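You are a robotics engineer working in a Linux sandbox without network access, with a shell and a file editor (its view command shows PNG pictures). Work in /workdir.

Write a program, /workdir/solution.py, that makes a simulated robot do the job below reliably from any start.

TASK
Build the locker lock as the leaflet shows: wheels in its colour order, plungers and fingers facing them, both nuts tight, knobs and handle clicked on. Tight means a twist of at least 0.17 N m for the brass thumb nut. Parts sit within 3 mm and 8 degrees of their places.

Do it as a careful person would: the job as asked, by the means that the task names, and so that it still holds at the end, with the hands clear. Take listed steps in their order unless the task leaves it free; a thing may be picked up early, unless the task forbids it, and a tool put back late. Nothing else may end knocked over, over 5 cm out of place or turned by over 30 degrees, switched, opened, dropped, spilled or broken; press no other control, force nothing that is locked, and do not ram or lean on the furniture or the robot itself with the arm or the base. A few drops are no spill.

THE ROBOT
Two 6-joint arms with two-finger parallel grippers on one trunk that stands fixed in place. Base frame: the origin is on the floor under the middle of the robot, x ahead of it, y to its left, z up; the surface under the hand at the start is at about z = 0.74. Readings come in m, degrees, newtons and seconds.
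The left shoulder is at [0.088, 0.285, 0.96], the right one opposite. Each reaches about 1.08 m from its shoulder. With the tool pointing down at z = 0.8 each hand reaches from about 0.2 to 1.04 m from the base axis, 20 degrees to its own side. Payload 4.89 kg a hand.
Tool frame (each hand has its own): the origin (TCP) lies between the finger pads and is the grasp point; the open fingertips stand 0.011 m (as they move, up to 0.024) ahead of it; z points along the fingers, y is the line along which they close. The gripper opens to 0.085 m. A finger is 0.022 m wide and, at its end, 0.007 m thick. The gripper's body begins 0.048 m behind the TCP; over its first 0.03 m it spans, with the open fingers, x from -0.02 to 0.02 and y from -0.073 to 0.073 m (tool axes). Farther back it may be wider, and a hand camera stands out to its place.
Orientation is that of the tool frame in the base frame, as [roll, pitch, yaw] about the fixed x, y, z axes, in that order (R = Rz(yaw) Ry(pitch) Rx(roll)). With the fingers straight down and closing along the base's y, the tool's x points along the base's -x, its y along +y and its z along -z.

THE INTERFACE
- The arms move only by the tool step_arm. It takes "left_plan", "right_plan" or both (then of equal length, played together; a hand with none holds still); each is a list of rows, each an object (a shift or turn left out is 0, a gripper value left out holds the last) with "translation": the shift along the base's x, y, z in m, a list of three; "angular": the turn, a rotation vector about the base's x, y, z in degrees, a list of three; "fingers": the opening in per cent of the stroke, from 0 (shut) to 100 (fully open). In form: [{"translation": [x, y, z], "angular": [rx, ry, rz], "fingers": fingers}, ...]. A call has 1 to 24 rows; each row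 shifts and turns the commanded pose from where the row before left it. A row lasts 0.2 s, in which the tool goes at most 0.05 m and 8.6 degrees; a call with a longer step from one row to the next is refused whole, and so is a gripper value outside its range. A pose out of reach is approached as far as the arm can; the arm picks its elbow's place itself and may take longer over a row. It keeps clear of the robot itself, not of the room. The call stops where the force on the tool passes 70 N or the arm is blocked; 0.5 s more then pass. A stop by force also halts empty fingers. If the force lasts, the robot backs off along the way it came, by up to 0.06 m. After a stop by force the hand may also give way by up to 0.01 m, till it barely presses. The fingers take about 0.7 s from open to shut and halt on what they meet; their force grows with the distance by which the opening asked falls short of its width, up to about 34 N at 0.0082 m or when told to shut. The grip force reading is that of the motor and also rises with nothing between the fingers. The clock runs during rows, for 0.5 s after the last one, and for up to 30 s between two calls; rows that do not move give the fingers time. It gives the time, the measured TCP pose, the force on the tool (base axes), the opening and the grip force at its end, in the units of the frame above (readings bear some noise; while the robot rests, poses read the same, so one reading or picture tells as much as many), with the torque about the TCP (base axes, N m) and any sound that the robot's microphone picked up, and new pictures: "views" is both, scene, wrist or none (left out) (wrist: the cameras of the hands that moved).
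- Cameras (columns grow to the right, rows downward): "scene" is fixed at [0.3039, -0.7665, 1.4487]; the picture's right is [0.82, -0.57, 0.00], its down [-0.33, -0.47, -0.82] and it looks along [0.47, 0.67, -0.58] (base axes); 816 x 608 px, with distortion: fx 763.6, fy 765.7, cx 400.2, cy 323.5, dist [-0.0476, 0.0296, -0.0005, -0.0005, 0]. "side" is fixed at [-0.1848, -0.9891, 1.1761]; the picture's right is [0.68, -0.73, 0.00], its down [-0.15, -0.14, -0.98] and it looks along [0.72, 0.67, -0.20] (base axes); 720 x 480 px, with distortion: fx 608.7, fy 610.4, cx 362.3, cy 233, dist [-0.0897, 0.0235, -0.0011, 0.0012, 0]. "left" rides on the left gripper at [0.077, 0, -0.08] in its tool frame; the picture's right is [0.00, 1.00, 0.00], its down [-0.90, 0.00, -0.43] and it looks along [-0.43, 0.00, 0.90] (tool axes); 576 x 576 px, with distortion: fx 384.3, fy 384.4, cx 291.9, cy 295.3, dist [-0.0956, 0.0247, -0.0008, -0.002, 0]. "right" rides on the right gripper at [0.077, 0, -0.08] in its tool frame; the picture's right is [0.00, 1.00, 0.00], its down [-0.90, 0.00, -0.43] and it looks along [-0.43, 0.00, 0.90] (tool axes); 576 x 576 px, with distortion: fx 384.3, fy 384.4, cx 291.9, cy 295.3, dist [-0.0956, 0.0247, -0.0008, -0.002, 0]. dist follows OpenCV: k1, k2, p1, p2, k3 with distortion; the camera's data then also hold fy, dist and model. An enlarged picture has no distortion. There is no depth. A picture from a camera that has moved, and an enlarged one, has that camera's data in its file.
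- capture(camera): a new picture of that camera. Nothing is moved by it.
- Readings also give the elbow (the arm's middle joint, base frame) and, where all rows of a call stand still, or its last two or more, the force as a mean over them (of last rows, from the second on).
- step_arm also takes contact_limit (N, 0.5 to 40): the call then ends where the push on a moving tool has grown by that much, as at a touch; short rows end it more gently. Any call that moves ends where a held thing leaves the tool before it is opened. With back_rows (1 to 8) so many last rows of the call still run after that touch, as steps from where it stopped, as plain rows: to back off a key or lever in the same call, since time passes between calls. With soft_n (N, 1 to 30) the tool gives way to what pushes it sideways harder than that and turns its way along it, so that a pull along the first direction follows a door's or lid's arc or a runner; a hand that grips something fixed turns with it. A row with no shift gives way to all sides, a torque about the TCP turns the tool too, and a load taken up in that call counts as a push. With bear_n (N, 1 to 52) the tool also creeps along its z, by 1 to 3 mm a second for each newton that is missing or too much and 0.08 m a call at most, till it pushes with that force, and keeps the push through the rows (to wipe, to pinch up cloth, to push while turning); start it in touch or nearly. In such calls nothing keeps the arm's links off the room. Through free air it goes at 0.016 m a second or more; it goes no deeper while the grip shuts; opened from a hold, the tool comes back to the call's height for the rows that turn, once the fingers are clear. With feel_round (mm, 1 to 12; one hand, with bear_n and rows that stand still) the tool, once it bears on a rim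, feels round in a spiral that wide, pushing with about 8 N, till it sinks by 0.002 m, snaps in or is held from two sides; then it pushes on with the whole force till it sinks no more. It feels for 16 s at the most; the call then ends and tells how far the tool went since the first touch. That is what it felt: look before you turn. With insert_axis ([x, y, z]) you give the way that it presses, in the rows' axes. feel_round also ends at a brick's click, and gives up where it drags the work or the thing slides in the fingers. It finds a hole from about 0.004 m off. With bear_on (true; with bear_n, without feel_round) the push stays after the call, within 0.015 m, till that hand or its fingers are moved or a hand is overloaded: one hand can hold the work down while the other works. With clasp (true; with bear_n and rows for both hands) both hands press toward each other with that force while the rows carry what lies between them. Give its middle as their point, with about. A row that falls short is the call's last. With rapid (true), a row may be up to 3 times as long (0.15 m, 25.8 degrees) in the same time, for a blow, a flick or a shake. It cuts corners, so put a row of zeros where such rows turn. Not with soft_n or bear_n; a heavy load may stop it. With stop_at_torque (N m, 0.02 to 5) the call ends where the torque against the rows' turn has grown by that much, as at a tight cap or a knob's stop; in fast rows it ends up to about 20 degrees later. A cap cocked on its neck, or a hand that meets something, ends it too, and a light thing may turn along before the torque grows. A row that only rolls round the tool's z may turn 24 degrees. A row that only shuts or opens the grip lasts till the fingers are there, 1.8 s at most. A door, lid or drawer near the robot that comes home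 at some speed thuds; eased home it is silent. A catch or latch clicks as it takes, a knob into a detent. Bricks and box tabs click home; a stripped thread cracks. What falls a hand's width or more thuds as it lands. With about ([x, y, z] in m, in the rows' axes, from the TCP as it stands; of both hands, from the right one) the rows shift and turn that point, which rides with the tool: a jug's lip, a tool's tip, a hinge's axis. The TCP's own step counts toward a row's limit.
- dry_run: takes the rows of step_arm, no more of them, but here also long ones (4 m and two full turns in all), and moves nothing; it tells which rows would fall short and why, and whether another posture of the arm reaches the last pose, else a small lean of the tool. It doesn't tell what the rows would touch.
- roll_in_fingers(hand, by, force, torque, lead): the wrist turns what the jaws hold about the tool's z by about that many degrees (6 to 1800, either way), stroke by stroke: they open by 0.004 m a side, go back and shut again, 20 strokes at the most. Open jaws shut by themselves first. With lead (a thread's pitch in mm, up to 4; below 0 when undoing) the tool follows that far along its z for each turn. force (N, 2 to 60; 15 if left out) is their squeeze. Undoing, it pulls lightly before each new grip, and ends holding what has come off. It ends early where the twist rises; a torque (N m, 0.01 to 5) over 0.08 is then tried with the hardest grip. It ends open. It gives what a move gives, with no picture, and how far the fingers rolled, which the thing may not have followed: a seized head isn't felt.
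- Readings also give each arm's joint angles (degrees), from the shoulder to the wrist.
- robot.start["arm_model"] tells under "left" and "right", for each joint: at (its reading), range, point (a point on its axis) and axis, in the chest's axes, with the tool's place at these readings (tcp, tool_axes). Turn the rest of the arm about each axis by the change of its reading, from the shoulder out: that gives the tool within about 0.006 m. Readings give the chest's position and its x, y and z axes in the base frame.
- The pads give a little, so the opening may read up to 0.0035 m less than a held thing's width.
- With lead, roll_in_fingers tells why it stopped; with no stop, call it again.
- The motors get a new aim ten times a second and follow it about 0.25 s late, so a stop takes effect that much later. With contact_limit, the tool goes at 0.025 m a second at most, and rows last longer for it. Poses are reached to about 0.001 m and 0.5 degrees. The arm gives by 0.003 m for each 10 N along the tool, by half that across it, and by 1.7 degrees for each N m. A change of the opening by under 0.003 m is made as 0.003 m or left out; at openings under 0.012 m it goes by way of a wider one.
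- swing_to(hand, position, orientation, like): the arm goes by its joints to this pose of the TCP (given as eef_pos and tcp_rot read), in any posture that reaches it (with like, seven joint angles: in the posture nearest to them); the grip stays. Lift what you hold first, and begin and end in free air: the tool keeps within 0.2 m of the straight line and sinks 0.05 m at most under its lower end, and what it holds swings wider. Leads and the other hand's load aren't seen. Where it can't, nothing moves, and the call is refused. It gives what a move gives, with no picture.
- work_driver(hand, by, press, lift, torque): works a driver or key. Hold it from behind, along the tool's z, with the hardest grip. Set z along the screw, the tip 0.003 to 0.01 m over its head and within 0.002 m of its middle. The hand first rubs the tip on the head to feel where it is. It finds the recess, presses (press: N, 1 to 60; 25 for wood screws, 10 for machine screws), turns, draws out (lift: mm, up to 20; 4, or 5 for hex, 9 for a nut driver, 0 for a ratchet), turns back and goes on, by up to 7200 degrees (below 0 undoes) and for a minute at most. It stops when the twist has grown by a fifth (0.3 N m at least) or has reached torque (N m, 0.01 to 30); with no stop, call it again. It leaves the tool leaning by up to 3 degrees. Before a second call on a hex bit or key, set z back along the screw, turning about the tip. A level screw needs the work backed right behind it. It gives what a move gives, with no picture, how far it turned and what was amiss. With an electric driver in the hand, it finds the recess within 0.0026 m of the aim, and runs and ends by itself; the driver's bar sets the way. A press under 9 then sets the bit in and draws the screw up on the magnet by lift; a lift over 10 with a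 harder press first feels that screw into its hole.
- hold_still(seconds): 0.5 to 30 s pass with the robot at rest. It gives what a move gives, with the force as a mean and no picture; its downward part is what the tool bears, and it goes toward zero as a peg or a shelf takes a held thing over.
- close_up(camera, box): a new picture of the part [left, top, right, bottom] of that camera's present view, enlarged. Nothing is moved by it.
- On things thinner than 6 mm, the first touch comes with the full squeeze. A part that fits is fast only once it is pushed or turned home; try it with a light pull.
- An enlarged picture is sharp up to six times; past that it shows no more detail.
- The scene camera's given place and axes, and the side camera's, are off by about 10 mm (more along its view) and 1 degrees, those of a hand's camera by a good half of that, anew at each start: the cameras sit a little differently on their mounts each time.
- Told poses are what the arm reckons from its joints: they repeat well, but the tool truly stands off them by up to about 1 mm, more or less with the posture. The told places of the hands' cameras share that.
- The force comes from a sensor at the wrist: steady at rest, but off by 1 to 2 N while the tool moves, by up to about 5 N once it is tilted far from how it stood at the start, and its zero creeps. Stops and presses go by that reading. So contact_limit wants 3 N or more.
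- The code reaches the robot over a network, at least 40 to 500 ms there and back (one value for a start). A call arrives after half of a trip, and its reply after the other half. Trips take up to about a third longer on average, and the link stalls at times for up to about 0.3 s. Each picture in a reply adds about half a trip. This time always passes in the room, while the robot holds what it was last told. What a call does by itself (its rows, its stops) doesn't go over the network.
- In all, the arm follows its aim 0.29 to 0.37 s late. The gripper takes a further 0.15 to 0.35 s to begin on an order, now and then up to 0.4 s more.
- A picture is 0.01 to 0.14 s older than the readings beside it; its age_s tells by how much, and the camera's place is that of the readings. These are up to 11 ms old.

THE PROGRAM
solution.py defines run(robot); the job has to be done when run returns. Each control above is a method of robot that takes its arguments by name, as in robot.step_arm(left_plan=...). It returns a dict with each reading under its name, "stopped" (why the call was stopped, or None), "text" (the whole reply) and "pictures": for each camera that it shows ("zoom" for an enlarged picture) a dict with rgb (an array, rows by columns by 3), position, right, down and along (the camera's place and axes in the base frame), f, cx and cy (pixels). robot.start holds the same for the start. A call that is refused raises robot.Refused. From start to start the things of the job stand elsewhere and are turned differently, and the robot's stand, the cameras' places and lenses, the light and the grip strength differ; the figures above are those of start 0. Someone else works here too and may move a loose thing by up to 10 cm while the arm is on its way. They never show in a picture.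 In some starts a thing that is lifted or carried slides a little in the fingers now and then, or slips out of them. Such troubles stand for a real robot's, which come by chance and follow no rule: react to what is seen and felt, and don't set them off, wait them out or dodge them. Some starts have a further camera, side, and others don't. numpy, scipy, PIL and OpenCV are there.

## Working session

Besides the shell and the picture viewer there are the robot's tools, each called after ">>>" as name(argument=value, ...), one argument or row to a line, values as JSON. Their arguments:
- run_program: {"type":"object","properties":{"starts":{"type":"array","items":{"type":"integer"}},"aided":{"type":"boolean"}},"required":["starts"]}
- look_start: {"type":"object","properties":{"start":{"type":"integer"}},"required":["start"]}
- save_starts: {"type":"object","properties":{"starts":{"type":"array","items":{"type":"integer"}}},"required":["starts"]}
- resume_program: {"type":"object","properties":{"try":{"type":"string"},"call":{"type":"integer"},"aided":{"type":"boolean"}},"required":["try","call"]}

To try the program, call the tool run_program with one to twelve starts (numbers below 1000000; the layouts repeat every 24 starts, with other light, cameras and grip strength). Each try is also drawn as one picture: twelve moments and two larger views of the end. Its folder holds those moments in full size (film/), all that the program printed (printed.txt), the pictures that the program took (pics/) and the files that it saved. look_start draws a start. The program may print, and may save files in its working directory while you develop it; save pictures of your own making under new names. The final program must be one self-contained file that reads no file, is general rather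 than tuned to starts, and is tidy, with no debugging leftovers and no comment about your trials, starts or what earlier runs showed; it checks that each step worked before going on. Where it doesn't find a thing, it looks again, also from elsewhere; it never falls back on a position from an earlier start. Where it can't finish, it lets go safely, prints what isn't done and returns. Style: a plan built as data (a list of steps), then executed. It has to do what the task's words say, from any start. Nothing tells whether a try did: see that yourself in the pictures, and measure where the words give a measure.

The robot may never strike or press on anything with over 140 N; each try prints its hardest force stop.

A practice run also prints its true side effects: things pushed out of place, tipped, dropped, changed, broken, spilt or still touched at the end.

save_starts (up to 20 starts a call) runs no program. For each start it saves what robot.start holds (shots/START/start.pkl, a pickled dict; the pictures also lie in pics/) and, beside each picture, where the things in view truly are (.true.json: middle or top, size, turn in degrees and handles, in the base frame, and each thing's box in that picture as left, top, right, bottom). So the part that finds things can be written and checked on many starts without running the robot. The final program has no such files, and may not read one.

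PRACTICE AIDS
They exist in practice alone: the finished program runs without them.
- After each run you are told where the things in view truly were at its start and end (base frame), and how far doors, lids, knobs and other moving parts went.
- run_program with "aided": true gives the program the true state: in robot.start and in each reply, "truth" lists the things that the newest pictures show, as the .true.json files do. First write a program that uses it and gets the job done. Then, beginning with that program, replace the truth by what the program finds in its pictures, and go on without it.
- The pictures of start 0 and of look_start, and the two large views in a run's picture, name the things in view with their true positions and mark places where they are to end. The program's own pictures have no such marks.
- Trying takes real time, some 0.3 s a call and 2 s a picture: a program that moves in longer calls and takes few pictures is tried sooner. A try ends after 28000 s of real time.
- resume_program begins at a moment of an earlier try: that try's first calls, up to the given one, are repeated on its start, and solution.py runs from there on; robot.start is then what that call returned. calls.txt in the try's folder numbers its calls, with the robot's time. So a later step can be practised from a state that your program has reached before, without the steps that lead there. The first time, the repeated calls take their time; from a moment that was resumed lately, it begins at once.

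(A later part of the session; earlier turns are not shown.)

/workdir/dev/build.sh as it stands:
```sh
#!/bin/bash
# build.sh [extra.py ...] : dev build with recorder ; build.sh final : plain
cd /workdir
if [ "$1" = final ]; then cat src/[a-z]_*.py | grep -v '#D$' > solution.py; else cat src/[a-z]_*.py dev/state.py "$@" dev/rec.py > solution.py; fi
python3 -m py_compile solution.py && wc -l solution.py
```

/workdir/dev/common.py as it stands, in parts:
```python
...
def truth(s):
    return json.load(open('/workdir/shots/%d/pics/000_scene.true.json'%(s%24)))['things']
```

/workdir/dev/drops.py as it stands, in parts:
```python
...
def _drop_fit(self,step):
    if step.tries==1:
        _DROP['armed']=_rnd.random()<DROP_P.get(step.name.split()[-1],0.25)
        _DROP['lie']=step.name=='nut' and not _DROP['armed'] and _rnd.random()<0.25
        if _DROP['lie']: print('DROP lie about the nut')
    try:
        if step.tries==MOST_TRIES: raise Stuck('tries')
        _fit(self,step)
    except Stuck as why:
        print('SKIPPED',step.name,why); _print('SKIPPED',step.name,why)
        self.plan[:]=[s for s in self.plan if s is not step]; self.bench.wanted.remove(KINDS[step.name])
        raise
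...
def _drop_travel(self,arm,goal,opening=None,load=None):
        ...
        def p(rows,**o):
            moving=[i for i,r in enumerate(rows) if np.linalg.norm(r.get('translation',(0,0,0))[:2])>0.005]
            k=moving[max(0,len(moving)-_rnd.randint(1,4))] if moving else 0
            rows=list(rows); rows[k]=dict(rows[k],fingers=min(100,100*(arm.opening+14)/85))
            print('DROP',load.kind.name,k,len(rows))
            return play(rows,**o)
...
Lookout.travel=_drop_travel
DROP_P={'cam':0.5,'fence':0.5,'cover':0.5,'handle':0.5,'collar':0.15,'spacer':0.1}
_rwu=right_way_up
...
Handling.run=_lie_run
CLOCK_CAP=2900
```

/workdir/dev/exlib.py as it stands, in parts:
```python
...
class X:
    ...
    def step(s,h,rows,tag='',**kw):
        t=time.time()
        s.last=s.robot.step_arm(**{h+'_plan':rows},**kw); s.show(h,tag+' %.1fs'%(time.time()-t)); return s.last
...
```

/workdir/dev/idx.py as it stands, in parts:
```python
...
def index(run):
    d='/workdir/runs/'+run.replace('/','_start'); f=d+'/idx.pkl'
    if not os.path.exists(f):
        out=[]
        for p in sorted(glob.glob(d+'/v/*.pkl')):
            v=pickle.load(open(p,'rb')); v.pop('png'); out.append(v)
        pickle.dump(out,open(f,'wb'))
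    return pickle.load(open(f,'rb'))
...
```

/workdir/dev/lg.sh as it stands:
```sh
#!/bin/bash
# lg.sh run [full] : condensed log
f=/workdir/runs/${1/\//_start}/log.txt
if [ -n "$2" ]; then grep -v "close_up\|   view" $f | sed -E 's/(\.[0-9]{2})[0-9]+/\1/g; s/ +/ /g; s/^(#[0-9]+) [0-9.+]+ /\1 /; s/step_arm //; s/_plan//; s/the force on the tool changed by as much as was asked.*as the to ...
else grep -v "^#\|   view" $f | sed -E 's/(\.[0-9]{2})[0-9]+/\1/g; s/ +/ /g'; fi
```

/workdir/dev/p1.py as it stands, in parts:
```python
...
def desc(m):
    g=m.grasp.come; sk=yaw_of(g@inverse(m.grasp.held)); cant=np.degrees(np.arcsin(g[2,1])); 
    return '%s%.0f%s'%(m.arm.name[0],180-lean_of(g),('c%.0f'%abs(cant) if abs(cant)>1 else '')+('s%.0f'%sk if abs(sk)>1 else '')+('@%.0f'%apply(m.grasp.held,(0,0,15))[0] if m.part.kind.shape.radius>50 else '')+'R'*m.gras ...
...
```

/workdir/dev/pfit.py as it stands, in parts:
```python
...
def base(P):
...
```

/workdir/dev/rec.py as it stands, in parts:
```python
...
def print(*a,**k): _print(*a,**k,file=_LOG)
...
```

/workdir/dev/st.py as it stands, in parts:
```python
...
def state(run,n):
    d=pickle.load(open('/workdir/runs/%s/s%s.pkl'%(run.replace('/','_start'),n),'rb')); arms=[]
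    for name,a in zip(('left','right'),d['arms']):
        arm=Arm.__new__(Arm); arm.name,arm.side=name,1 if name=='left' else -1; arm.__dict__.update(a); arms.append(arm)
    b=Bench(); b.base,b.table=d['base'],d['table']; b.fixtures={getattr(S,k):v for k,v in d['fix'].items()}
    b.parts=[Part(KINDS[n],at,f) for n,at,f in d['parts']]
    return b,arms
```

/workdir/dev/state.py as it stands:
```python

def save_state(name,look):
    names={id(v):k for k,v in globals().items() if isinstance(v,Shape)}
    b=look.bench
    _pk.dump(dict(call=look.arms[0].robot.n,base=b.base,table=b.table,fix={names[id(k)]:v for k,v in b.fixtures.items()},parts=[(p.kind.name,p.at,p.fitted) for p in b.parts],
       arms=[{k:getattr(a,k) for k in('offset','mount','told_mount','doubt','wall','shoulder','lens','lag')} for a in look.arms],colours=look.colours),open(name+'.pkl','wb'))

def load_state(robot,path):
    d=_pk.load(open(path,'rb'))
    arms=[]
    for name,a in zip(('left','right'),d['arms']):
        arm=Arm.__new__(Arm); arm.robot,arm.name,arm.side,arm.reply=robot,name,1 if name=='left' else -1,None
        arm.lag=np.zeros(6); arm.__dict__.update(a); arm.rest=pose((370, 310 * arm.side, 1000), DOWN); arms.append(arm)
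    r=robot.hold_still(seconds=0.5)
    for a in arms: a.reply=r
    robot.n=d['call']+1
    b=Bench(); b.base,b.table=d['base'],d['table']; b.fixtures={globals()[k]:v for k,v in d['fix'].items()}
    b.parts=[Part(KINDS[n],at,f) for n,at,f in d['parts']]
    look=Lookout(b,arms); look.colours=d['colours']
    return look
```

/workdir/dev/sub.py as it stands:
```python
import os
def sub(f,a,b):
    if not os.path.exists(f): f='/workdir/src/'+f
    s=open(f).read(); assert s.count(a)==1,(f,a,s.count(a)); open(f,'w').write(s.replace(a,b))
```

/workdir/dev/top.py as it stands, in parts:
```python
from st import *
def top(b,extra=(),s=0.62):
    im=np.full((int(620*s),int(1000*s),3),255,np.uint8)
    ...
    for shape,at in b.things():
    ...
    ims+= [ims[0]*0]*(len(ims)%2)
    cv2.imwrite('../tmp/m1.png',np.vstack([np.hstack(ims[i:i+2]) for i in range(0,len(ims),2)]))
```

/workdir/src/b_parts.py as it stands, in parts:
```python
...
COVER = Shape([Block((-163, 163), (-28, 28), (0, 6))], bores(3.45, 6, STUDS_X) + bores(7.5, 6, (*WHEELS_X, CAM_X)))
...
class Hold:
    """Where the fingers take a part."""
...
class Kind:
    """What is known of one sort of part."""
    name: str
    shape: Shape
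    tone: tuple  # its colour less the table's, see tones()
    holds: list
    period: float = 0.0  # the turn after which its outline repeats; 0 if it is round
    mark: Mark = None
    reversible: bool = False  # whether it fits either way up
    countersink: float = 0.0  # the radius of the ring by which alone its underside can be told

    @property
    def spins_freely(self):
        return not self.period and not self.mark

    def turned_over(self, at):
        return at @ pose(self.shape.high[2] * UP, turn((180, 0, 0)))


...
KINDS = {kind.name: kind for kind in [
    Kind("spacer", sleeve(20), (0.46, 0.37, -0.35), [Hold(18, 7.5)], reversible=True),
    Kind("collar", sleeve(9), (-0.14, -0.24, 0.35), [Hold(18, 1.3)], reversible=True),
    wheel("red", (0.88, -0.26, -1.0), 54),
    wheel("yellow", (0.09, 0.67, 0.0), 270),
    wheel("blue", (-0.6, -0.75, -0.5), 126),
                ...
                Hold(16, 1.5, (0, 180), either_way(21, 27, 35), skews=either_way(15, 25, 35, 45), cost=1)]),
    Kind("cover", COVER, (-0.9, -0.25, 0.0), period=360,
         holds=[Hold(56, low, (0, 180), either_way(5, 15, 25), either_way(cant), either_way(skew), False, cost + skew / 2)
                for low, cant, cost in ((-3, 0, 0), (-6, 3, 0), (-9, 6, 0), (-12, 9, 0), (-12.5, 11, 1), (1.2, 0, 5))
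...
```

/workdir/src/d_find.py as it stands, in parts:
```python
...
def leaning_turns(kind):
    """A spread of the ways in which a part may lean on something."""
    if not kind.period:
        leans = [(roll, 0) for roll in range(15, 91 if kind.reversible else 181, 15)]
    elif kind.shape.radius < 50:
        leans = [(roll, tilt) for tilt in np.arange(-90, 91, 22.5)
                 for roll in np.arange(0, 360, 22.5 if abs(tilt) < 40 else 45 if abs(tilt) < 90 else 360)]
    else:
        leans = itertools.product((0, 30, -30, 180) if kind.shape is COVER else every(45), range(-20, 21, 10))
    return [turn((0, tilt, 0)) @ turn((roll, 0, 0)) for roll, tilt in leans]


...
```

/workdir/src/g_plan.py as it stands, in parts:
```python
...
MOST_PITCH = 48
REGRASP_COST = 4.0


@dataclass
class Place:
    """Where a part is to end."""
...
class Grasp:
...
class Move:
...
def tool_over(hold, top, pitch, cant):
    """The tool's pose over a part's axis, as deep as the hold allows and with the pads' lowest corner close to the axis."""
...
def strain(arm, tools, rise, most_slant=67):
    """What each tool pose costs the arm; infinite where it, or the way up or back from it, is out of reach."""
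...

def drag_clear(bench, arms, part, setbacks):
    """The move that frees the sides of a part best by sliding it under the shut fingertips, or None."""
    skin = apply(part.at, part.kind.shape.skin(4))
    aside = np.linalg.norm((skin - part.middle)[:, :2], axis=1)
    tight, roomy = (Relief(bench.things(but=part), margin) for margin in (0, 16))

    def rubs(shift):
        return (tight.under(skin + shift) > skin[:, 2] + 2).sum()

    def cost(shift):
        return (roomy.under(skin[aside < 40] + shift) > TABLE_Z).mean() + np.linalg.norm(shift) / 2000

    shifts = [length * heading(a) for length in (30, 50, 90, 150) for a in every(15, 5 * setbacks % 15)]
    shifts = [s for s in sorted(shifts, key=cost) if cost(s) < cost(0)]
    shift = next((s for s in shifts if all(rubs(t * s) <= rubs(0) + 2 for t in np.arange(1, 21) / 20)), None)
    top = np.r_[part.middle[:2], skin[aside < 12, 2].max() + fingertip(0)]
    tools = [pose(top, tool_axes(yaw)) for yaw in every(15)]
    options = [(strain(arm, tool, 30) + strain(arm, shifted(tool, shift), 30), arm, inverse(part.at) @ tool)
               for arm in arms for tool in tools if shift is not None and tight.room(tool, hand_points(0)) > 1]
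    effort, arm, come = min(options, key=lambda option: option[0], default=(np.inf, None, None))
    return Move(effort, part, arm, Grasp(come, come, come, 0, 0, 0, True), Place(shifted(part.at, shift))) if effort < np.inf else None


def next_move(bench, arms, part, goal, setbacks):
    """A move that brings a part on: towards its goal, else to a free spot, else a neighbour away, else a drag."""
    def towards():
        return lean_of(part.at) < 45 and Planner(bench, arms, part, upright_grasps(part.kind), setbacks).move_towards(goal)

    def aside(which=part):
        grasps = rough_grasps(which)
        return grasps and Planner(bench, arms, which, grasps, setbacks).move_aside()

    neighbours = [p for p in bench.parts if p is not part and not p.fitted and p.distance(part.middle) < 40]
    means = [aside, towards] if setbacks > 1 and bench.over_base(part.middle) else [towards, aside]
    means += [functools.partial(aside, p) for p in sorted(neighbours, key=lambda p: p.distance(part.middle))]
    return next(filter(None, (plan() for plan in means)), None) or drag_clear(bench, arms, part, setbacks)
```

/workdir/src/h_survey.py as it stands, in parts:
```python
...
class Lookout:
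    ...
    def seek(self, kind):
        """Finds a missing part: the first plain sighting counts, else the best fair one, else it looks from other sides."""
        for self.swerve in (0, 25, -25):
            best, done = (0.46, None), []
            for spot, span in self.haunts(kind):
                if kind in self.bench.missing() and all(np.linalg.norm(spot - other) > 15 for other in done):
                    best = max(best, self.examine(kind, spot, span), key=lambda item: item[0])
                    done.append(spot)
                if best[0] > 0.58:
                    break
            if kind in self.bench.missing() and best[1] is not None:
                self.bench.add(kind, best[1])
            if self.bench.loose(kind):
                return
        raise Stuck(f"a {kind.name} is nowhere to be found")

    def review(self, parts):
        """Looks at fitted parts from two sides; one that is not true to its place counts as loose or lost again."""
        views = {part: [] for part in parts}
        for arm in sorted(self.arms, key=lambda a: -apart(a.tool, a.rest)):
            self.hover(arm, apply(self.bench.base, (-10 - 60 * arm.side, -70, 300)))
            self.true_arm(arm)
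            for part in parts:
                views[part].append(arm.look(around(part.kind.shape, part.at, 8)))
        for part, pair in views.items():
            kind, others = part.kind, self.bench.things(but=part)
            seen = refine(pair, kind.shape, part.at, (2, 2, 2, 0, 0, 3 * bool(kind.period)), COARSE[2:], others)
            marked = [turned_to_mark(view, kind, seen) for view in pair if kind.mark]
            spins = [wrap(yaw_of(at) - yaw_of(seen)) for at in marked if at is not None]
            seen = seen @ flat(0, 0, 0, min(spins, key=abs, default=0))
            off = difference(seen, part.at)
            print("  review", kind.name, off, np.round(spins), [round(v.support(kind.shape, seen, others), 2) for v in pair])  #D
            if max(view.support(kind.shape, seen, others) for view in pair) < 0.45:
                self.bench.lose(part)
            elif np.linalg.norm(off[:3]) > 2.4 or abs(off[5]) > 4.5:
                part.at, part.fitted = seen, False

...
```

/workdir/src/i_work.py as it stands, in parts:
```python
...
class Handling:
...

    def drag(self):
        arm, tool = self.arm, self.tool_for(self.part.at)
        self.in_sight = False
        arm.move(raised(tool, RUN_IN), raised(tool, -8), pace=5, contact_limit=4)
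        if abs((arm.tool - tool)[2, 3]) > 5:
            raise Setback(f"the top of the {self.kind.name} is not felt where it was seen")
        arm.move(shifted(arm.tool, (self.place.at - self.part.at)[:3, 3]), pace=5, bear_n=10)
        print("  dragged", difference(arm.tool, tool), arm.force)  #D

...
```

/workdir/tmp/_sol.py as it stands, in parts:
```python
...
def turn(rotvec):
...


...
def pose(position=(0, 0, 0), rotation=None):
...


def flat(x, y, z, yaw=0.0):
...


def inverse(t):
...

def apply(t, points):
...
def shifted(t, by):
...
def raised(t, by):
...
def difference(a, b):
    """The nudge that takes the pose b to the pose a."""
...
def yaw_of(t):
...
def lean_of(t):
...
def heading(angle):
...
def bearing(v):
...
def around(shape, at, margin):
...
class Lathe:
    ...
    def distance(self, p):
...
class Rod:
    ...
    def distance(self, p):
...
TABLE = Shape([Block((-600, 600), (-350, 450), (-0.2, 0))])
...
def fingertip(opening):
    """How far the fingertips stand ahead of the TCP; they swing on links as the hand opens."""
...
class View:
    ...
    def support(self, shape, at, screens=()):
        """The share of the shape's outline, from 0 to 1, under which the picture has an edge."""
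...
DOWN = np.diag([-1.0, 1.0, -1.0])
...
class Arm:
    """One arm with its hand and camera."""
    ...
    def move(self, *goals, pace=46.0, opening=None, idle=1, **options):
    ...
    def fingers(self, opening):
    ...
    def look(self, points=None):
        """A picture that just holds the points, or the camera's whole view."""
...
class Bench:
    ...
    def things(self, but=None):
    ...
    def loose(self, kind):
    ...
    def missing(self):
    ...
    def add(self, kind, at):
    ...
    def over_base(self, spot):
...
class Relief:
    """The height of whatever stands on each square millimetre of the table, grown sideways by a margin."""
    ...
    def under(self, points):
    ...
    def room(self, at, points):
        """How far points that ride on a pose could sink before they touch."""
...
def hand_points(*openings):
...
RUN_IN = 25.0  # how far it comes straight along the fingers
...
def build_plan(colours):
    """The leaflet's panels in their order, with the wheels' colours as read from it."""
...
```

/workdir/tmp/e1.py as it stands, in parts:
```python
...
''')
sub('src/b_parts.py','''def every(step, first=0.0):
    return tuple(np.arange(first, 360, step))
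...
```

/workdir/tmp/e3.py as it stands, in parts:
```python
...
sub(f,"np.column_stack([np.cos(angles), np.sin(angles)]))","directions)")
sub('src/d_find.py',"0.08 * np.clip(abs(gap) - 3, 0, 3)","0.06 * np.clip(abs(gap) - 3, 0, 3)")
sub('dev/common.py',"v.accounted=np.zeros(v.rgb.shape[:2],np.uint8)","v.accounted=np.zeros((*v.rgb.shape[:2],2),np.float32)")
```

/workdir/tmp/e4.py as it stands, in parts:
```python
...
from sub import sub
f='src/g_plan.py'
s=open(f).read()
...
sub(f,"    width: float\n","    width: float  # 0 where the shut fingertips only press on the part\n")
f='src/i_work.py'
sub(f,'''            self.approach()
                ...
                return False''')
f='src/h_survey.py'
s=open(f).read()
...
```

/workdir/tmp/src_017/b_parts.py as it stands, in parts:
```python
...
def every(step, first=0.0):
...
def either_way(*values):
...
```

```bash
cd /workdir/dev; export OMP_NUM_THREADS=1; cp -r ../src ../tmp/src_before_drag; python3 - <<'E'
from sub import sub
s=open('../src/g_plan.py').read()
a=s.index('def drag_clear'); b=s.index('def next_move')
new='''def drag_clear(bench, arms, part, setbacks):
    """The move that slides a part, under the shut fingertips, to where its sides are free and in reach; or None."""
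    shape = part.kind.shape
    skin = apply(part.at, shape.skin(4))
    tight, roomy = (Relief(bench.things(but=part), margin) for margin in (0, 16))
    foot = skin[:, 2].min()

    def skin_near(spot, radius):
        return skin[np.linalg.norm((skin - spot)[:, :2], axis=1) < radius]

    def rubs(shift):
        return (tight.under(skin + shift) > skin[:, 2] + 2).sum()

    def cost(shift):
        waist = skin_near(part.middle, 40) + shift
        uneven = (roomy.under(waist) > foot + 3) | (tight.under(waist) < foot - 3)
        propped = (tight.under(skin + shift) > foot + 3).any()
        stretch = min(np.linalg.norm((part.middle + shift - arm.shoulder)[:2]) for arm in arms)
        return uneven.mean() + propped / 5 + max(stretch - UPRIGHT_REACH, 0) / 150 + np.linalg.norm(shift) / 2500

    def presses():
        for along, pitch, yaw in itertools.product(either_way(*np.arange(0, shape.radius, 65)), either_way(0, 15, 30), every(15)):
            spot = apply(part.at, shape.middle + (along, 0, 0))
            top = flat(*spot[:2], skin_near(spot, 12)[:, 2].max(), yaw)
            yield abs(along) / 65 + abs(pitch) / 10, top @ tool_over(Hold(0, 0), 0, pitch, 0)

    length = bearing(part.at[:3, 0]) + 5 * (setbacks % 3) * (shape.radius < 50)
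    shifts = sorted((far * heading(length + a) for far in (30, 50, 90, 150, 220, 300) for a in every(15)), key=cost)
    for shift in itertools.takewhile(lambda s: cost(s) < cost(0), shifts):
        if all(rubs(t * shift) <= 1.5 * rubs(0) + 2 for t in np.arange(1, 31) / 30):
            options = [(effort + strain(arm, tool, 30) + strain(arm, shifted(tool, shift), 30), arm, inverse(part.at) @ tool)
                       for effort, tool in presses() for arm in arms]
            for effort, arm, come in sorted((o for o in options if o[0] < np.inf), key=lambda option: option[0]):
                if all(tight.room(shifted(part.at @ come, t * shift), hand_points(0)) > 1 for t in np.linspace(0, 1, 16)):
                    return Move(effort, part, arm, Grasp(come, come, come, 0, 0, 0, True), Place(shifted(part.at, shift)))
    return None


'''
open('../src/g_plan.py','w').write(s[:a]+new+s[b:])
sub('g_plan.py','REGRASP_COST = 4.0\n','REGRASP_COST = 4.0\nUPRIGHT_REACH = 875.0  # how far from its shoulder a hand works with the fingers straight down\n')
sub('b_parts.py','Kind("cover", COVER, (-0.9, -0.25, 0.0), period=360,\n','Kind("cover", COVER, (-0.9, -0.25, 0.0), period=360, reversible=True,\n')
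sub('b_parts.py','reversible: bool = False  # whether it fits either way up','reversible: bool = False  # whether its shape is the same either way up')
sub('d_find.py','(0, 30, -30, 180) if kind.shape is COVER','(0, 30, -30) if kind.shape is COVER')
sub('h_survey.py','if max(view.support(kind.shape, seen, others) for view in pair) < 0.45:','if min(view.support(kind.shape, seen, others) for view in pair) < 0.45:')
E
cat > p3.py <<'E'
from top import *
import time
ims=[]
for a in sys.argv[1:]:
    r,n=a.split(':'); b,arms=state(r,n)
    name='collar' if n=='2x' else 'cover'
    k=KINDS[name]; p=[q for q in b.loose(k) if name=='cover' or b.over_base(q.middle)][0]
    if lean_of(p.at)>90 and k.reversible: p.at=k.turned_over(p.at)
    st=[s for s in build_plan(['red','yellow','blue']) if s.name==name][0]
    goal=Place(b.base@pose(st.seat),st.depth,st.lean,st.fall,st.proud,st.finish); ex=[]; was=p.at; line=[]
    from p1 import desc
    for i in range(5):
        t=time.time(); m=next_move(b,arms,p,goal,1)
        if m is None: line.append('FAIL'); break
        line.append('%s %s%s %s (%.0fs)'%(m.part.kind.name,desc(m),'D'*(m.grasp.width==0),m.place.at[:3,3].round(),time.time()-t)); at=m.place.at
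        if m.grasp.width==0 and name=='cover' and Relief(b.things(but=p),0).under(apply(at,k.shape.skin(4))).max()<741: at=flat(*at[:2,3],740,yaw_of(at))
        m.part.at=at; ex.append((m.part.kind.shape,at))
        if m.place.finish: break
    print(a,' > '.join(line)); p.at=was; im=top(b,ex); cv2.putText(im,a,(5,15),0,0.5,0); ims.append(im)
ims+= [ims[0]*0]*(len(ims)%2)
cv2.imwrite('../tmp/m1.png',np.vstack([np.hstack(ims[i:i+2]) for i in range(0,len(ims),2)]))
E
timeout 500 python3 p3.py 021/55:2x 021/50:14x 021/51:14x 021/52:14x 021/57:14x 021/59:14x
```

```text
Traceback (most recent call last):
  File "/workdir/dev/p3.py", line 7, in <module>
    k=KINDS[name]; p=[q for q in b.loose(k) if name=='cover' or b.over_base(q.middle)][0]
                     ~~~~~~~~~~~~~~~~~~~~~~~~~~~~~~~~~~~~~~~~~~~~~~~~~~~~~~~~~~~~~~~~~^^^
IndexError: list index out of range
```

```bash
cd /workdir/dev; export OMP_NUM_THREADS=1; python3 - <<'E'
s=open('p3.py').read()
s=s.replace("    k=KINDS[name]; p=","    if name=='collar': b.add(KINDS[name],flat(814,84,762))\n    k=KINDS[name]; p=")
open('p3.py','w').write(s)
E
timeout 500 python3 p3.py 021/55:2x 021/50:14x 021/51:14x 021/52:14x 021/57:14x 021/59:14x
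```

```text
021/55:2x collar l0RD [831.  37. 762.] (39s) > collar l0 [851.  78. 762.] (0s)
021/50:14x cover l15@-65RD [951. 314. 740.] (18s) > cover l0@5 [851.  31. 782.] (1s)
021/51:14x FAIL
021/52:14x cover l27c2@-63RD [970. 249. 751.] (8s) > cover l6@-4 [849.  30. 782.] (1s)
021/57:14x cover r30c17@-0RD [ 942. -345.  750.] (8s) > cover r0@5 [851.  31. 782.] (1s)
021/59:14x cover l29c20@-130RD [938. 368. 750.] (7s) > cover l0@5 [850. 130. 782.] (1s)
```

View /workdir/tmp/m1.png

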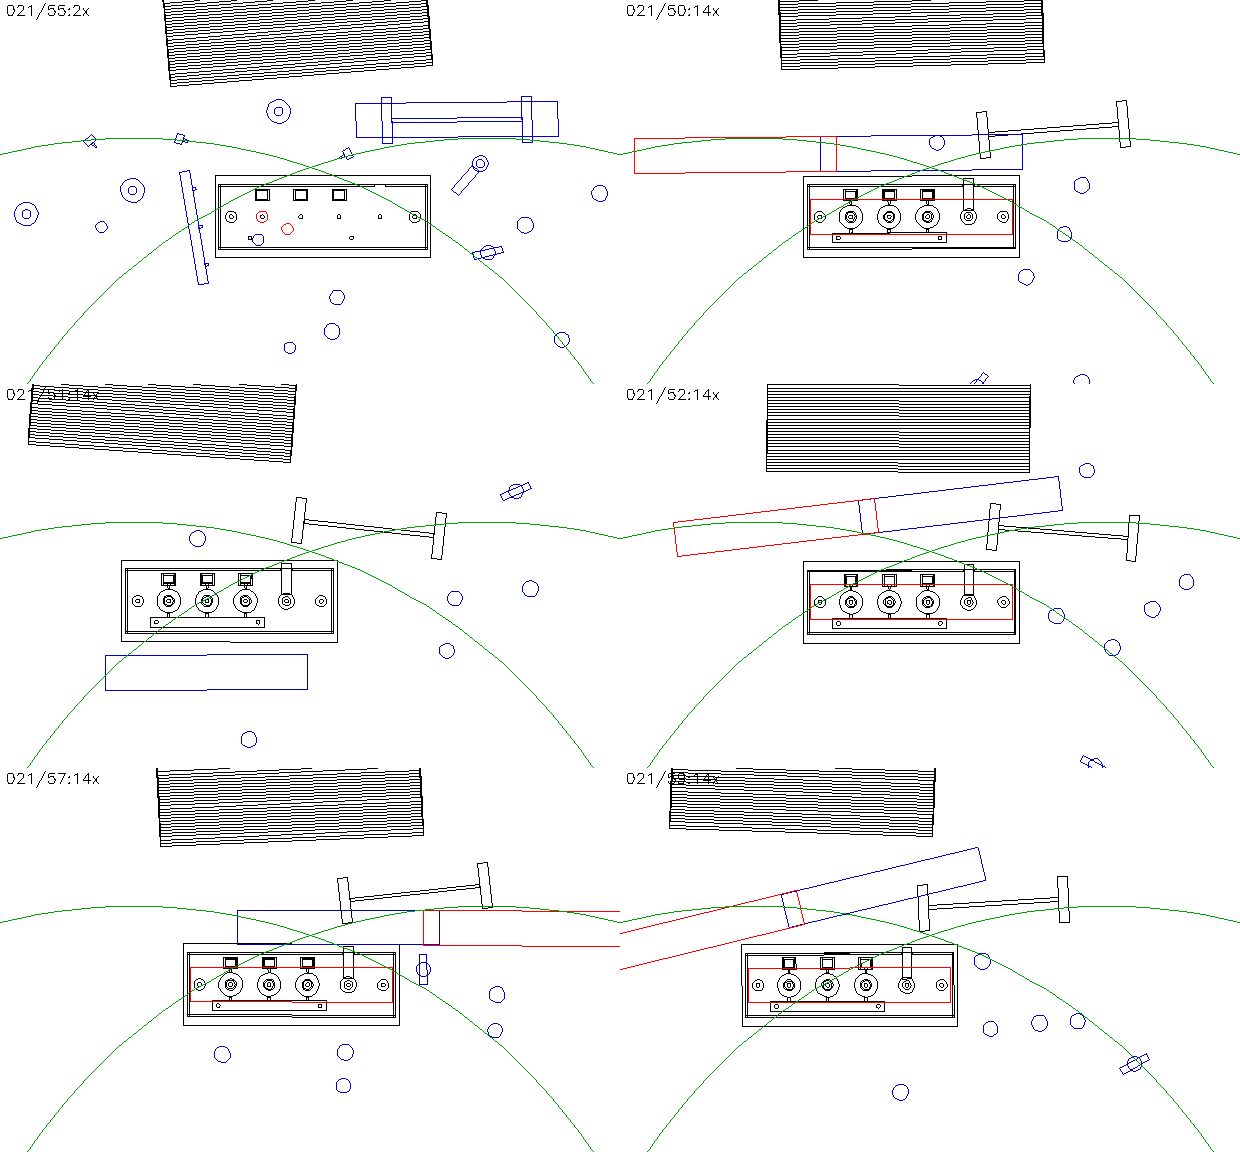

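```bash
cd /workdir/dev; export OMP_NUM_THREADS=1; python3 - <<'E'
from sub import sub
sub('g_plan.py','''    tight, roomy = (Relief(bench.things(but=part), margin) for margin in (0, 16))
    foot =''','''    tight, *roomy = (Relief(bench.things(but=part), margin) for margin in (0, 10, 18, 40))
    foot =''')
sub('g_plan.py','''        uneven = (roomy.under(waist) > foot + 3) | (tight.under(waist) < foot - 3)
        propped = (tight.under(skin + shift) > foot + 3).any()
''','''        hemmed_in = np.mean([(relief.under(waist) > foot + 3) | (tight.under(waist) < foot - 3) for relief in roomy])
        propped = tight.under(skin + shift).max() > foot + 3
        off_table = TABLE.distance(around(shape, inverse(bench.table) @ shifted(part.at, shift), 25) * (1, 1, 0)).max() > 0
''')
sub('g_plan.py','return uneven.mean() + propped / 5 + max(','return hemmed_in + propped / 5 + 9 * off_table + max(')
E
timeout 500 python3 p3.py 021/55:2x 021/50:14x 021/51:14x 021/52:14x 021/57:14x 021/59:14x; cd ..;  for f in runs/020_start*/log.txt; do grep "^MOVE\|SETBACK" $f | grep -B1 "did not get" | grep MOVE | awk '{printf "%s ", $2}'; echo -n "| "; done
```

```text
021/55:2x collar l0RD [831.  37. 762.] (32s) > collar l0 [851.  78. 762.] (0s)
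021/50:14x cover l15@-65RD [951. 314. 740.] (18s) > cover l0@5 [851.  31. 782.] (1s)
021/51:14x cover r0@-0RD [715. 147. 740.] (13s) > cover l0@5 [851. 131. 782.] (11s)
021/52:14x cover l27c2@-63RD [970. 249. 751.] (8s) > cover l6@-4 [849.  30. 782.] (1s)
021/57:14x cover r30c17@-0RD [ 942. -345.  750.] (7s) > cover r0@5 [851.  31. 782.] (1s)
021/59:14x cover l29c20@-130RD [938. 368. 750.] (7s) > cover l0@5 [850. 130. 782.] (1s)
blue click nut | spacer collar | | | | spacer spacer nut | fence | | collar | collar collar collar red nut nut nut nut nut nut | | | 
```

```bash
cd /workdir; cat > tmp/exp.py <<'E'

def run(robot):
    arms=[Arm(robot,'left'),Arm(robot,'right')]
    tr=robot.start['truth']; tr=tr if isinstance(tr,list) else tr['things']
    def where(name,tr):
        T=[t for t in tr if name in t['name']]
        return T and (np.array(T[0]['centre'])*1000,T[0]['yaw'],T[0]['foot_top_z'][1]*1000)
    c,yaw,top=where('fence',tr)
    arm=min(arms,key=lambda a:np.linalg.norm(a.shoulder-c))
    out=bearing(c-arm.shoulder)
    for pitch,opt,d in ((30,{},40),(30,{},-40),(30,{'insert_axis':[0,0,-1]},40),(30,{'insert_axis':[0,0,-1]},-40)):
        tools=[flat(*c[:2],top,out)@tool_over(Hold(0,0),0,p,0) for p in (pitch,-pitch)]
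        tool=max(tools,key=lambda t:t[:3,2]@heading(out))
        arm.move(raised(tool,120),raised(tool,40),opening=0); arm.fingers(0)
        arm.move(raised(tool,RUN_IN),raised(tool,-8),pace=5,contact_limit=4)
        print('touch',difference(arm.tool,tool),arm.force)
        try: arm.move(shifted(arm.tool,d*heading(out)),pace=5,bear_n=10,**opt)
        except robot.Refused as e: print('REFUSED',e)
        print('dragged',opt,d*heading(out),difference(arm.tool,tool),arm.force)
        arm.move(raised(arm.tool,80)); arm.look()
        tr=robot.truth; tr=tr if isinstance(tr,list) else tr['things']
        n=where('fence',tr); print('moved',n[0]-c,n[1]-yaw); c,yaw,top=n
E
dev/build.sh tmp/exp.py; cd dev; python3 - <<'E'
from common import *
for s in range(24):
    print(s,[np.round(t['centre'],2).tolist()[:2] for t in truth(s) if 'fence' in t['name']],end='; ')
E
```

```text
2147 solution.py
0 [[1.04, 0.37]]; 1 [[0.99, 0.32]]; 2 [[0.95, 0.21]]; 3 [[0.65, 0.58]]; 4 [[1.01, 0.25]]; 5 [[0.98, 0.1]]; 6 [[1.06, 0.38]]; 7 [[0.83, 0.18]]; 8 [[0.96, 0.44]]; 9 [[1.12, 0.31]]; 10 [[1.1, 0.39]]; 11 [[0.94, 0.52]]; 12 [[0.88, 0.38]]; 13 [[1.02, 0.37]]; 14 [[0.95, 0.31]]; 15 [[1.0, 0.38]]; 16 [[1.06, 0.42]]; 17 [[0.83, 0.56]]; 18 [[1.09, 0.34]]; 19 [[0.95, 0.38]]; 20 [[1.02, 0.11]]; 21 [[0.63, 0.3]]; 22 [[1.02, 0.36]]; 23 [[0.99, 0.16]]; 
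```

>>> run_program(
  starts=[0],
  aided=true,
)

```text
start 0: the program ran to its end; ended at 42 s after 24 calls; force stops 0; side effects: none; picture: runs/022_start0/film.png
truly, at the start (base frame, m): white collar middle [0.735, 0.241, 0.744], turned -50.0 degrees; red code wheel middle [0.962, 0.026, 0.755], turned -15.0 degrees; green click spring middle [0.578, 0.215, 0.749], turned -82.0 degrees; white collar middle [0.882, 0.288, 0.744], turned 13.0 degrees; yellow code wheel middle [0.932, 0.471, 0.755], turned 73.0 degrees; green click spring middle [0.678, 0.145, 0.749], turned -75.0 degrees; white collar middle [0.786, 0.337, 0.744], turned 170.0 degrees; blue code wheel middle [0.977, 0.115, 0.755], turned 93.0 degrees; green click spring middle [1.0, 0.205, 0.749], turned -115.0 degrees; brass fence bar middle [1.036, 0.368, 0.747], turned 110.0 degrees; steel latch cam middle [0.846, -0.479, 0.76], turned 4.0 degrees; orange spacer middle [0.669, 0.051, 0.75], turned -67.0 degrees; orange spacer middle [0.618, -0.216, 0.75], turned 5.0 degrees; teal lock cover middle [0.958, -0.205, 0.757], turned -104.0 degrees; black number knob middle [0.717, -0.023, 0.75], turned 3.0 degrees; black number knob middle [0.612, -0.09, 0.75], turned -93.0 degrees
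truly, at the end (base frame, m): white collar middle [0.735, 0.241, 0.744], turned -50.0 degrees; red code wheel middle [0.962, 0.026, 0.755], turned -15.0 degrees; green click spring middle [0.578, 0.215, 0.749], turned -82.0 degrees; white collar middle [0.882, 0.288, 0.744], turned 13.0 degrees; yellow code wheel middle [0.932, 0.471, 0.755], turned 73.0 degrees; green click spring middle [0.678, 0.145, 0.749], turned -75.0 degrees; white collar middle [0.786, 0.337, 0.744], turned 170.0 degrees; blue code wheel middle [0.977, 0.115, 0.755], turned 93.0 degrees; green click spring middle [1.0, 0.205, 0.749], turned -115.0 degrees; brass fence bar middle [1.098, 0.372, 0.747], turned 111.0 degrees; steel latch cam middle [0.846, -0.479, 0.76], turned 4.0 degrees; orange spacer middle [0.669, 0.051, 0.75], turned -67.0 degrees; orange spacer middle [0.618, -0.216, 0.75], turned 5.0 degrees; teal lock cover middle [0.958, -0.205, 0.757], turned -104.0 degrees; black number knob middle [0.717, -0.023, 0.75], turned 3.0 degrees; black number knob middle [0.612, -0.09, 0.75], turned -93.0 degrees
```

```bash
cd /workdir; dev/lg.sh 022/0 f | grep -v "^#[0-9]* {left: [0-9]*} " | cut -c1-330
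```

```text
#3 {left: 12 contact_limit: 4} t=7.2 [1029.0 368.5 779.9] [-180.0 30.0 177.1] F[-0.9 -1.4 1.0] M[0.19 -0.14 0.07] w0.0/25.1 stopped in row 12 (left hand): touch
touch [-0.02 0.13 -0.59 -0. -0. 0.14] [-0.9 -1.4 1. ]
#4 {left: 9 bear_n: 10} t=9.8 [1069.2 365.6 779.7] [-180.0 29.9 177.1] F[-2.9 -0.8 3.7] M[0.2 -0.13 0.07] w0.0/23.6 
dragged {} [39.94 -2.12 0. ] [40.18 -2.77 -0.79 0.01 0.1 0.14] [-2.9 -0.8 3.7]
moved [37. -2. 0.] 1.0
#9 {left: 11 contact_limit: 4} t=16.4 [1066.8 366.3 779.9] [-180.0 30.0 177.1] F[-0.6 -1.5 1.4] M[0.2 -0.1 0.07] w0.0/25.4 stopped in row 10 (left hand): touch
touch [ 0.78 -0.07 -0.59 -0. -0. 0.14] [-0.6 -1.5 1.4]
#10 {left: 9 bear_n: 10} t=18.9 [1038.3 367.8 765.9] [-179.9 30.4 177.1] F[1.7 -3.5 8.3] M[0.18 -0.14 0.05] w0.0/25.1 
dragged {} [-39.94 2.12 -0. ] [-27.72 1.43 -14.59 -0.11 -0.39 0.09] [ 1.7 -3.5 8.3]
moved [-5. 3. 1.] 0.0
#15 {left: 11 contact_limit: 4} t=25.9 [1061.3 369.8 784.9] [180.0 30.0 176.6] F[-1.1 -1.3 1.7] M[0.17 -0.15 0.06] w0.0/24.8 stopped in row 11 (left hand): touch
touch [ 0.28 0.43 -2.59 0. -0. -0.36] [-1.1 -1.3 1.7]
#16 {left: 9 bear_n: 10 insert_axis: [0 0 -1]} t=28.3 [1093.6 368.2 779.8] [179.8 30.3 176.5] F[-4.4 0.3 10.3] M[0.22 -0.08 0.03] w0.0/23.6 left hand out of reach approached as far as the arm can: row 8 (row 8: joint 3 at its end (1 is at the shoulder); short by 0.00 m and 0.0 degrees)
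dragged {insert_axis: [0 0 -1]} [39.94 -2.12 0. ] [32.58 -1.17 -7.69 0.16 -0.31 -0.36] [-4.4 0.3 10.3]
moved [30. 3. -1.] 0.0
#21 {left: 24 contact_limit: 4} t=37.5 [1090.6 372.6 779.9] [180.0 30.2 177.1] F[-0.1 -1.2 1.5] M[0.18 -0.09 0.05] w0.0/24.0 stopped in row 24 (left hand): touch
touch [-0.42 0.23 -0.59 -0.01 -0.2 0.14] [-0.1 -1.2 1.5]
#22 {left: 9 bear_n: 10 insert_axis: [0 0 -1]} t=40.0 [1052.5 374.9 766.0] [-179.9 30.4 177.1] F[4.3 -2.0 8.9] M[0.17 -0.23 0.05] w0.0/25.1 
dragged {insert_axis: [0 0 -1]} [-39.94 2.12 -0. ] [-38.52 2.53 -14.49 -0.11 -0.39 0.09] [ 4.3 -2. 8.9]
moved [0. 0. 0.] 0.0
```

```bash
cd /workdir/dev; python3 - <<'E'
from sub import sub
sub('g_plan.py','''            yield abs(along) / 65 + abs(pitch) / 10, top @ tool_over(Hold(0, 0), 0, pitch, 0)
''','''            tool = top @ pose(rotation=turn((0, pitch, 0)) @ DOWN) @ pose((11 * np.sign(pitch), 0, -fingertip(0)))
            yield abs(along) / 65 + abs(pitch) / 10, tool
''')
sub('i_work.py','''        arm.move(shifted(arm.tool, (self.place.at - self.part.at)[:3, 3]), pace=5, bear_n=10)
''','''        press = {"bear_n": 10, "insert_axis": [0, 0, -1]}
        arm.move(arm.tool, idle=3, **press)
        arm.move(shifted(arm.tool, (self.place.at - self.part.at)[:3, 3]), pace=5, **press)
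''')
s=open('../tmp/exp.py').read()
s=s.replace("tools=[flat(*c[:2],top,out)@tool_over(Hold(0,0),0,p,0) for","tools=[flat(*c[:2],top,out)@pose(rotation=turn((0,p,0))@DOWN)@pose((11*np.sign(p),0,-fingertip(0))) for")
s=s.replace("((30,{},40),(30,{},-40),(30,{'insert_axis':[0,0,-1]},40),(30,{'insert_axis':[0,0,-1]},-40))","((30,0,-30),(30,0,30),(30,1,-30),(15,1,-20),(15,1,30))")
s=s.replace("try: arm.move(shifted(arm.tool,d*heading(out)),pace=5,bear_n=10,**opt)","""press={"bear_n": 10, "insert_axis": [0, 0, -1]}
        if not opt: arm.move(arm.tool,idle=3,**press)
        try: arm.move(*[arm.tool]*4*opt,shifted(arm.tool,d*heading(out)),pace=5,**press)""")
open('../tmp/exp.py','w').write(s)
E
cd ..; dev/build.sh tmp/exp.py
```

```text
2152 solution.py
```

>>> run_program(
  starts=[0],
  aided=true,
)

```text
start 0: the program ran to its end; ended at 54 s after 32 calls; force stops 0; side effects: none; picture: runs/023_start0/film.png
truly, at the start (base frame, m): white collar middle [0.735, 0.241, 0.744], turned -50.0 degrees; red code wheel middle [0.962, 0.026, 0.755], turned -15.0 degrees; green click spring middle [0.578, 0.215, 0.749], turned -82.0 degrees; white collar middle [0.882, 0.288, 0.744], turned 13.0 degrees; yellow code wheel middle [0.932, 0.471, 0.755], turned 73.0 degrees; green click spring middle [0.678, 0.145, 0.749], turned -75.0 degrees; white collar middle [0.786, 0.337, 0.744], turned 170.0 degrees; blue code wheel middle [0.977, 0.115, 0.755], turned 93.0 degrees; green click spring middle [1.0, 0.205, 0.749], turned -115.0 degrees; brass fence bar middle [1.036, 0.368, 0.747], turned 110.0 degrees; steel latch cam middle [0.846, -0.479, 0.76], turned 4.0 degrees; orange spacer middle [0.669, 0.051, 0.75], turned -67.0 degrees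; orange spacer middle [0.618, -0.216, 0.75], turned 5.0 degrees; teal lock cover middle [0.958, -0.205, 0.757], turned -104.0 degrees; black number knob middle [0.717, -0.023, 0.75], turned 3.0 degrees; black number knob middle [0.612, -0.09, 0.75], turned -93.0 degrees
truly, at the end (base frame, m): white collar middle [0.735, 0.241, 0.744], turned -50.0 degrees; red code wheel middle [0.962, 0.026, 0.755], turned -15.0 degrees; green click spring middle [0.578, 0.215, 0.749], turned -82.0 degrees; white collar middle [0.882, 0.288, 0.744], turned 13.0 degrees; yellow code wheel middle [0.932, 0.471, 0.755], turned 73.0 degrees; green click spring middle [0.678, 0.145, 0.749], turned -75.0 degrees; white collar middle [0.786, 0.337, 0.744], turned 170.0 degrees; blue code wheel middle [0.977, 0.115, 0.755], turned 93.0 degrees; green click spring middle [1.0, 0.205, 0.749], turned -115.0 degrees; brass fence bar middle [1.001, 0.32, 0.747], turned 106.0 degrees; steel latch cam middle [0.846, -0.479, 0.76], turned 4.0 degrees; orange spacer middle [0.669, 0.051, 0.75], turned -67.0 degrees; orange spacer middle [0.618, -0.216, 0.75], turned 5.0 degrees; teal lock cover middle [0.958, -0.205, 0.757], turned -104.0 degrees; black number knob middle [0.717, -0.023, 0.75], turned 3.0 degrees; black number knob middle [0.612, -0.09, 0.75], turned -93.0 degrees
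```

```bash
cd /workdir; dev/lg.sh 023/0 f | grep -v "^#[0-9]* {left: [0-9]*} " | grep -v touch | cut -c1-200
```

```text
#3 {left: 11 contact_limit: 4} t=7.2 [1033.3 368.3 772.7] [180.0 30.0 177.1] F[-0.5 -1.1 0.5] M[0.17 -0.08 0.05] w0.0/27.1 
#4 {left: 4 bear_n: 10 insert_axis: [0 0 -1]} t=8.8 [1033.4 368.3 766.1] [179.9 30.2 177.1] F[-3.1 -1.3 11.0] M[0.17 -0.05 0.05] w0.0/27.4 
#5 {left: 8 bear_n: 10 insert_axis: [0 0 -1]} t=11.1 [1005.2 369.1 765.9] [179.9 30.7 177.1] F[4.6 -1.7 9.8] M[0.16 -0.22 0.03] w0.0/27.0 
dragged 0 [-29.96 1.59 -0. ] [-28.21 0.96 -14.59 0.05 -0.7 0.19] [ 4.6 -1.7 9.8]
moved [-45. -49. 0.] -3.0
#11 {left: 4 bear_n: 10 insert_axis: [0 0 -1]} t=19.6 [988.4 319.1 779.7] [-179.9 30.3 176.6] F[-3.1 -0.7 9.4] M[0.15 -0.08 0.05] w0.0/23.7 
#12 {left: 8 bear_n: 10 insert_axis: [0 0 -1]} t=21.9 [1017.5 318.3 780.0] [180.0 30.1 176.6] F[-5.3 -0.1 10.3] M[0.16 -0.04 0.05] w0.0/23.8 
dragged 0 [29.96 -1.59 0. ] [29.09 -0.84 -0.49 -0.01 -0.1 -0.36] [-5.3 -0.1 10.3]
moved [28. 0. 0.] -4.0
#18 {left: 12 bear_n: 10 insert_axis: [0 0 -1]} t=32.2 [988.1 320.6 779.9] [-179.9 30.5 177.1] F[2.1 -1.5 8.2] M[0.2 -0.17 0.06] w0.0/23.8 
dragged 1 [-29.96 1.59 -0. ] [-28.31 1.46 -0.59 -0.11 -0.49 0.09] [ 2.1 -1.5 8.2]
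moved [-28. 1. 0.] 2.0
#24 {left: 9 bear_n: 10 insert_axis: [0 0 -1]} t=41.9 [977.2 320.6 779.9] [179.8 15.6 177.0] F[4.3 -1.6 9.1] M[0.15 -0.08 0.02] w0.0/23.6 
dragged 1 [-19.97 1.06 -0. ] [-18.15 0.83 -0.36 0.16 -0.61 0.1 ] [ 4.3 -1.6 9.1]
moved [-18. 1. 0.] 0.0
#30 {left: 12 bear_n: 10 insert_axis: [0 0 -1]} t=52.1 [1006.8 320.6 779.6] [179.7 15.1 177.1] F[-5.4 0.4 10.4] M[0.16 0.04 0.01] w0.0/23.7 
dragged 1 [29.96 -1.59 0. ] [29.45 -0.17 -0.66 0.28 -0.11 0.22] [-5.4 0.4 10.4]
moved [28. -1. 0.] 1.0
```

```bash
cd /workdir/dev; export OMP_NUM_THREADS=1; python3 - <<'E'
from sub import sub
sub('i_work.py','''        press = {"bear_n": 10, "insert_axis": [0, 0, -1]}
        arm.move(arm.tool, idle=3, **press)
        arm.move(shifted(arm.tool, (self.place.at - self.part.at)[:3, 3]), pace=5, **press)
''','''        pause, end = [arm.tool] * 4, shifted(arm.tool, (self.place.at - self.part.at)[:3, 3])
        arm.move(*pause, end, pace=5, bear_n=10, insert_axis=[0, 0, -1])
''')
sub('i_work.py','''    def drag(self):
''','''    def drag(self):
        """Presses on the part with the shut fingertips and, once the push has built up, slides it to its place."""
''')
sub('h_survey.py','''        """Finds a missing part: the first plain sighting counts, else the best fair one, else it looks from other sides."""
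        for self.swerve in (0, 25, -25):
            best, done = (0.46, None), []
''','''        """Finds a missing part. A plain sighting counts at once, a fainter one only after rounds from other sides."""
        best = (0.0, None)
        for self.swerve, enough in ((0, 0.52), (25, 0.48), (-25, 0.44)):
            done = []
''')
sub('h_survey.py','if kind in self.bench.missing() and best[1] is not None:','if kind in self.bench.missing() and best[0] > enough:')
s=open('drops.py').read()
s=s.replace("DROP_P.get(step.name.split()[-1],0.25)","DROP_P.get(step.name.split()[-1],0.0)").replace("and _rnd.random()<0.25\n","and False\n")
s=s.replace("k=moving[max(0,len(moving)-_rnd.randint(1,4))] if moving else 0","k=_rnd.choice(moving) if moving else 0")
s=s.replace("DROP_P={'cam':0.5,'fence':0.5,'cover':0.5,'handle':0.5,'collar':0.15,'spacer':0.1}","DROP_P={'cover':1.0}").replace("CLOCK_CAP=2900","CLOCK_CAP=2100")
open('drops_cover.py','w').write(s)
E
(timeout 550 python3 p1.py 0 1 2 3 4 5 6 7 8 9 10 11 > ../tmp/p1a.txt & timeout 550 python3 p1.py 12 13 14 15 16 17 18 19 20 21 22 23 > ../tmp/p1b.txt; wait); cat ../tmp/p1[ab].txt | grep -c .; grep FAIL ../tmp/p1[ab].txt; cd ..; dev/build.sh dev/drops_cover.py
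```

```text
24
2177 solution.py
```

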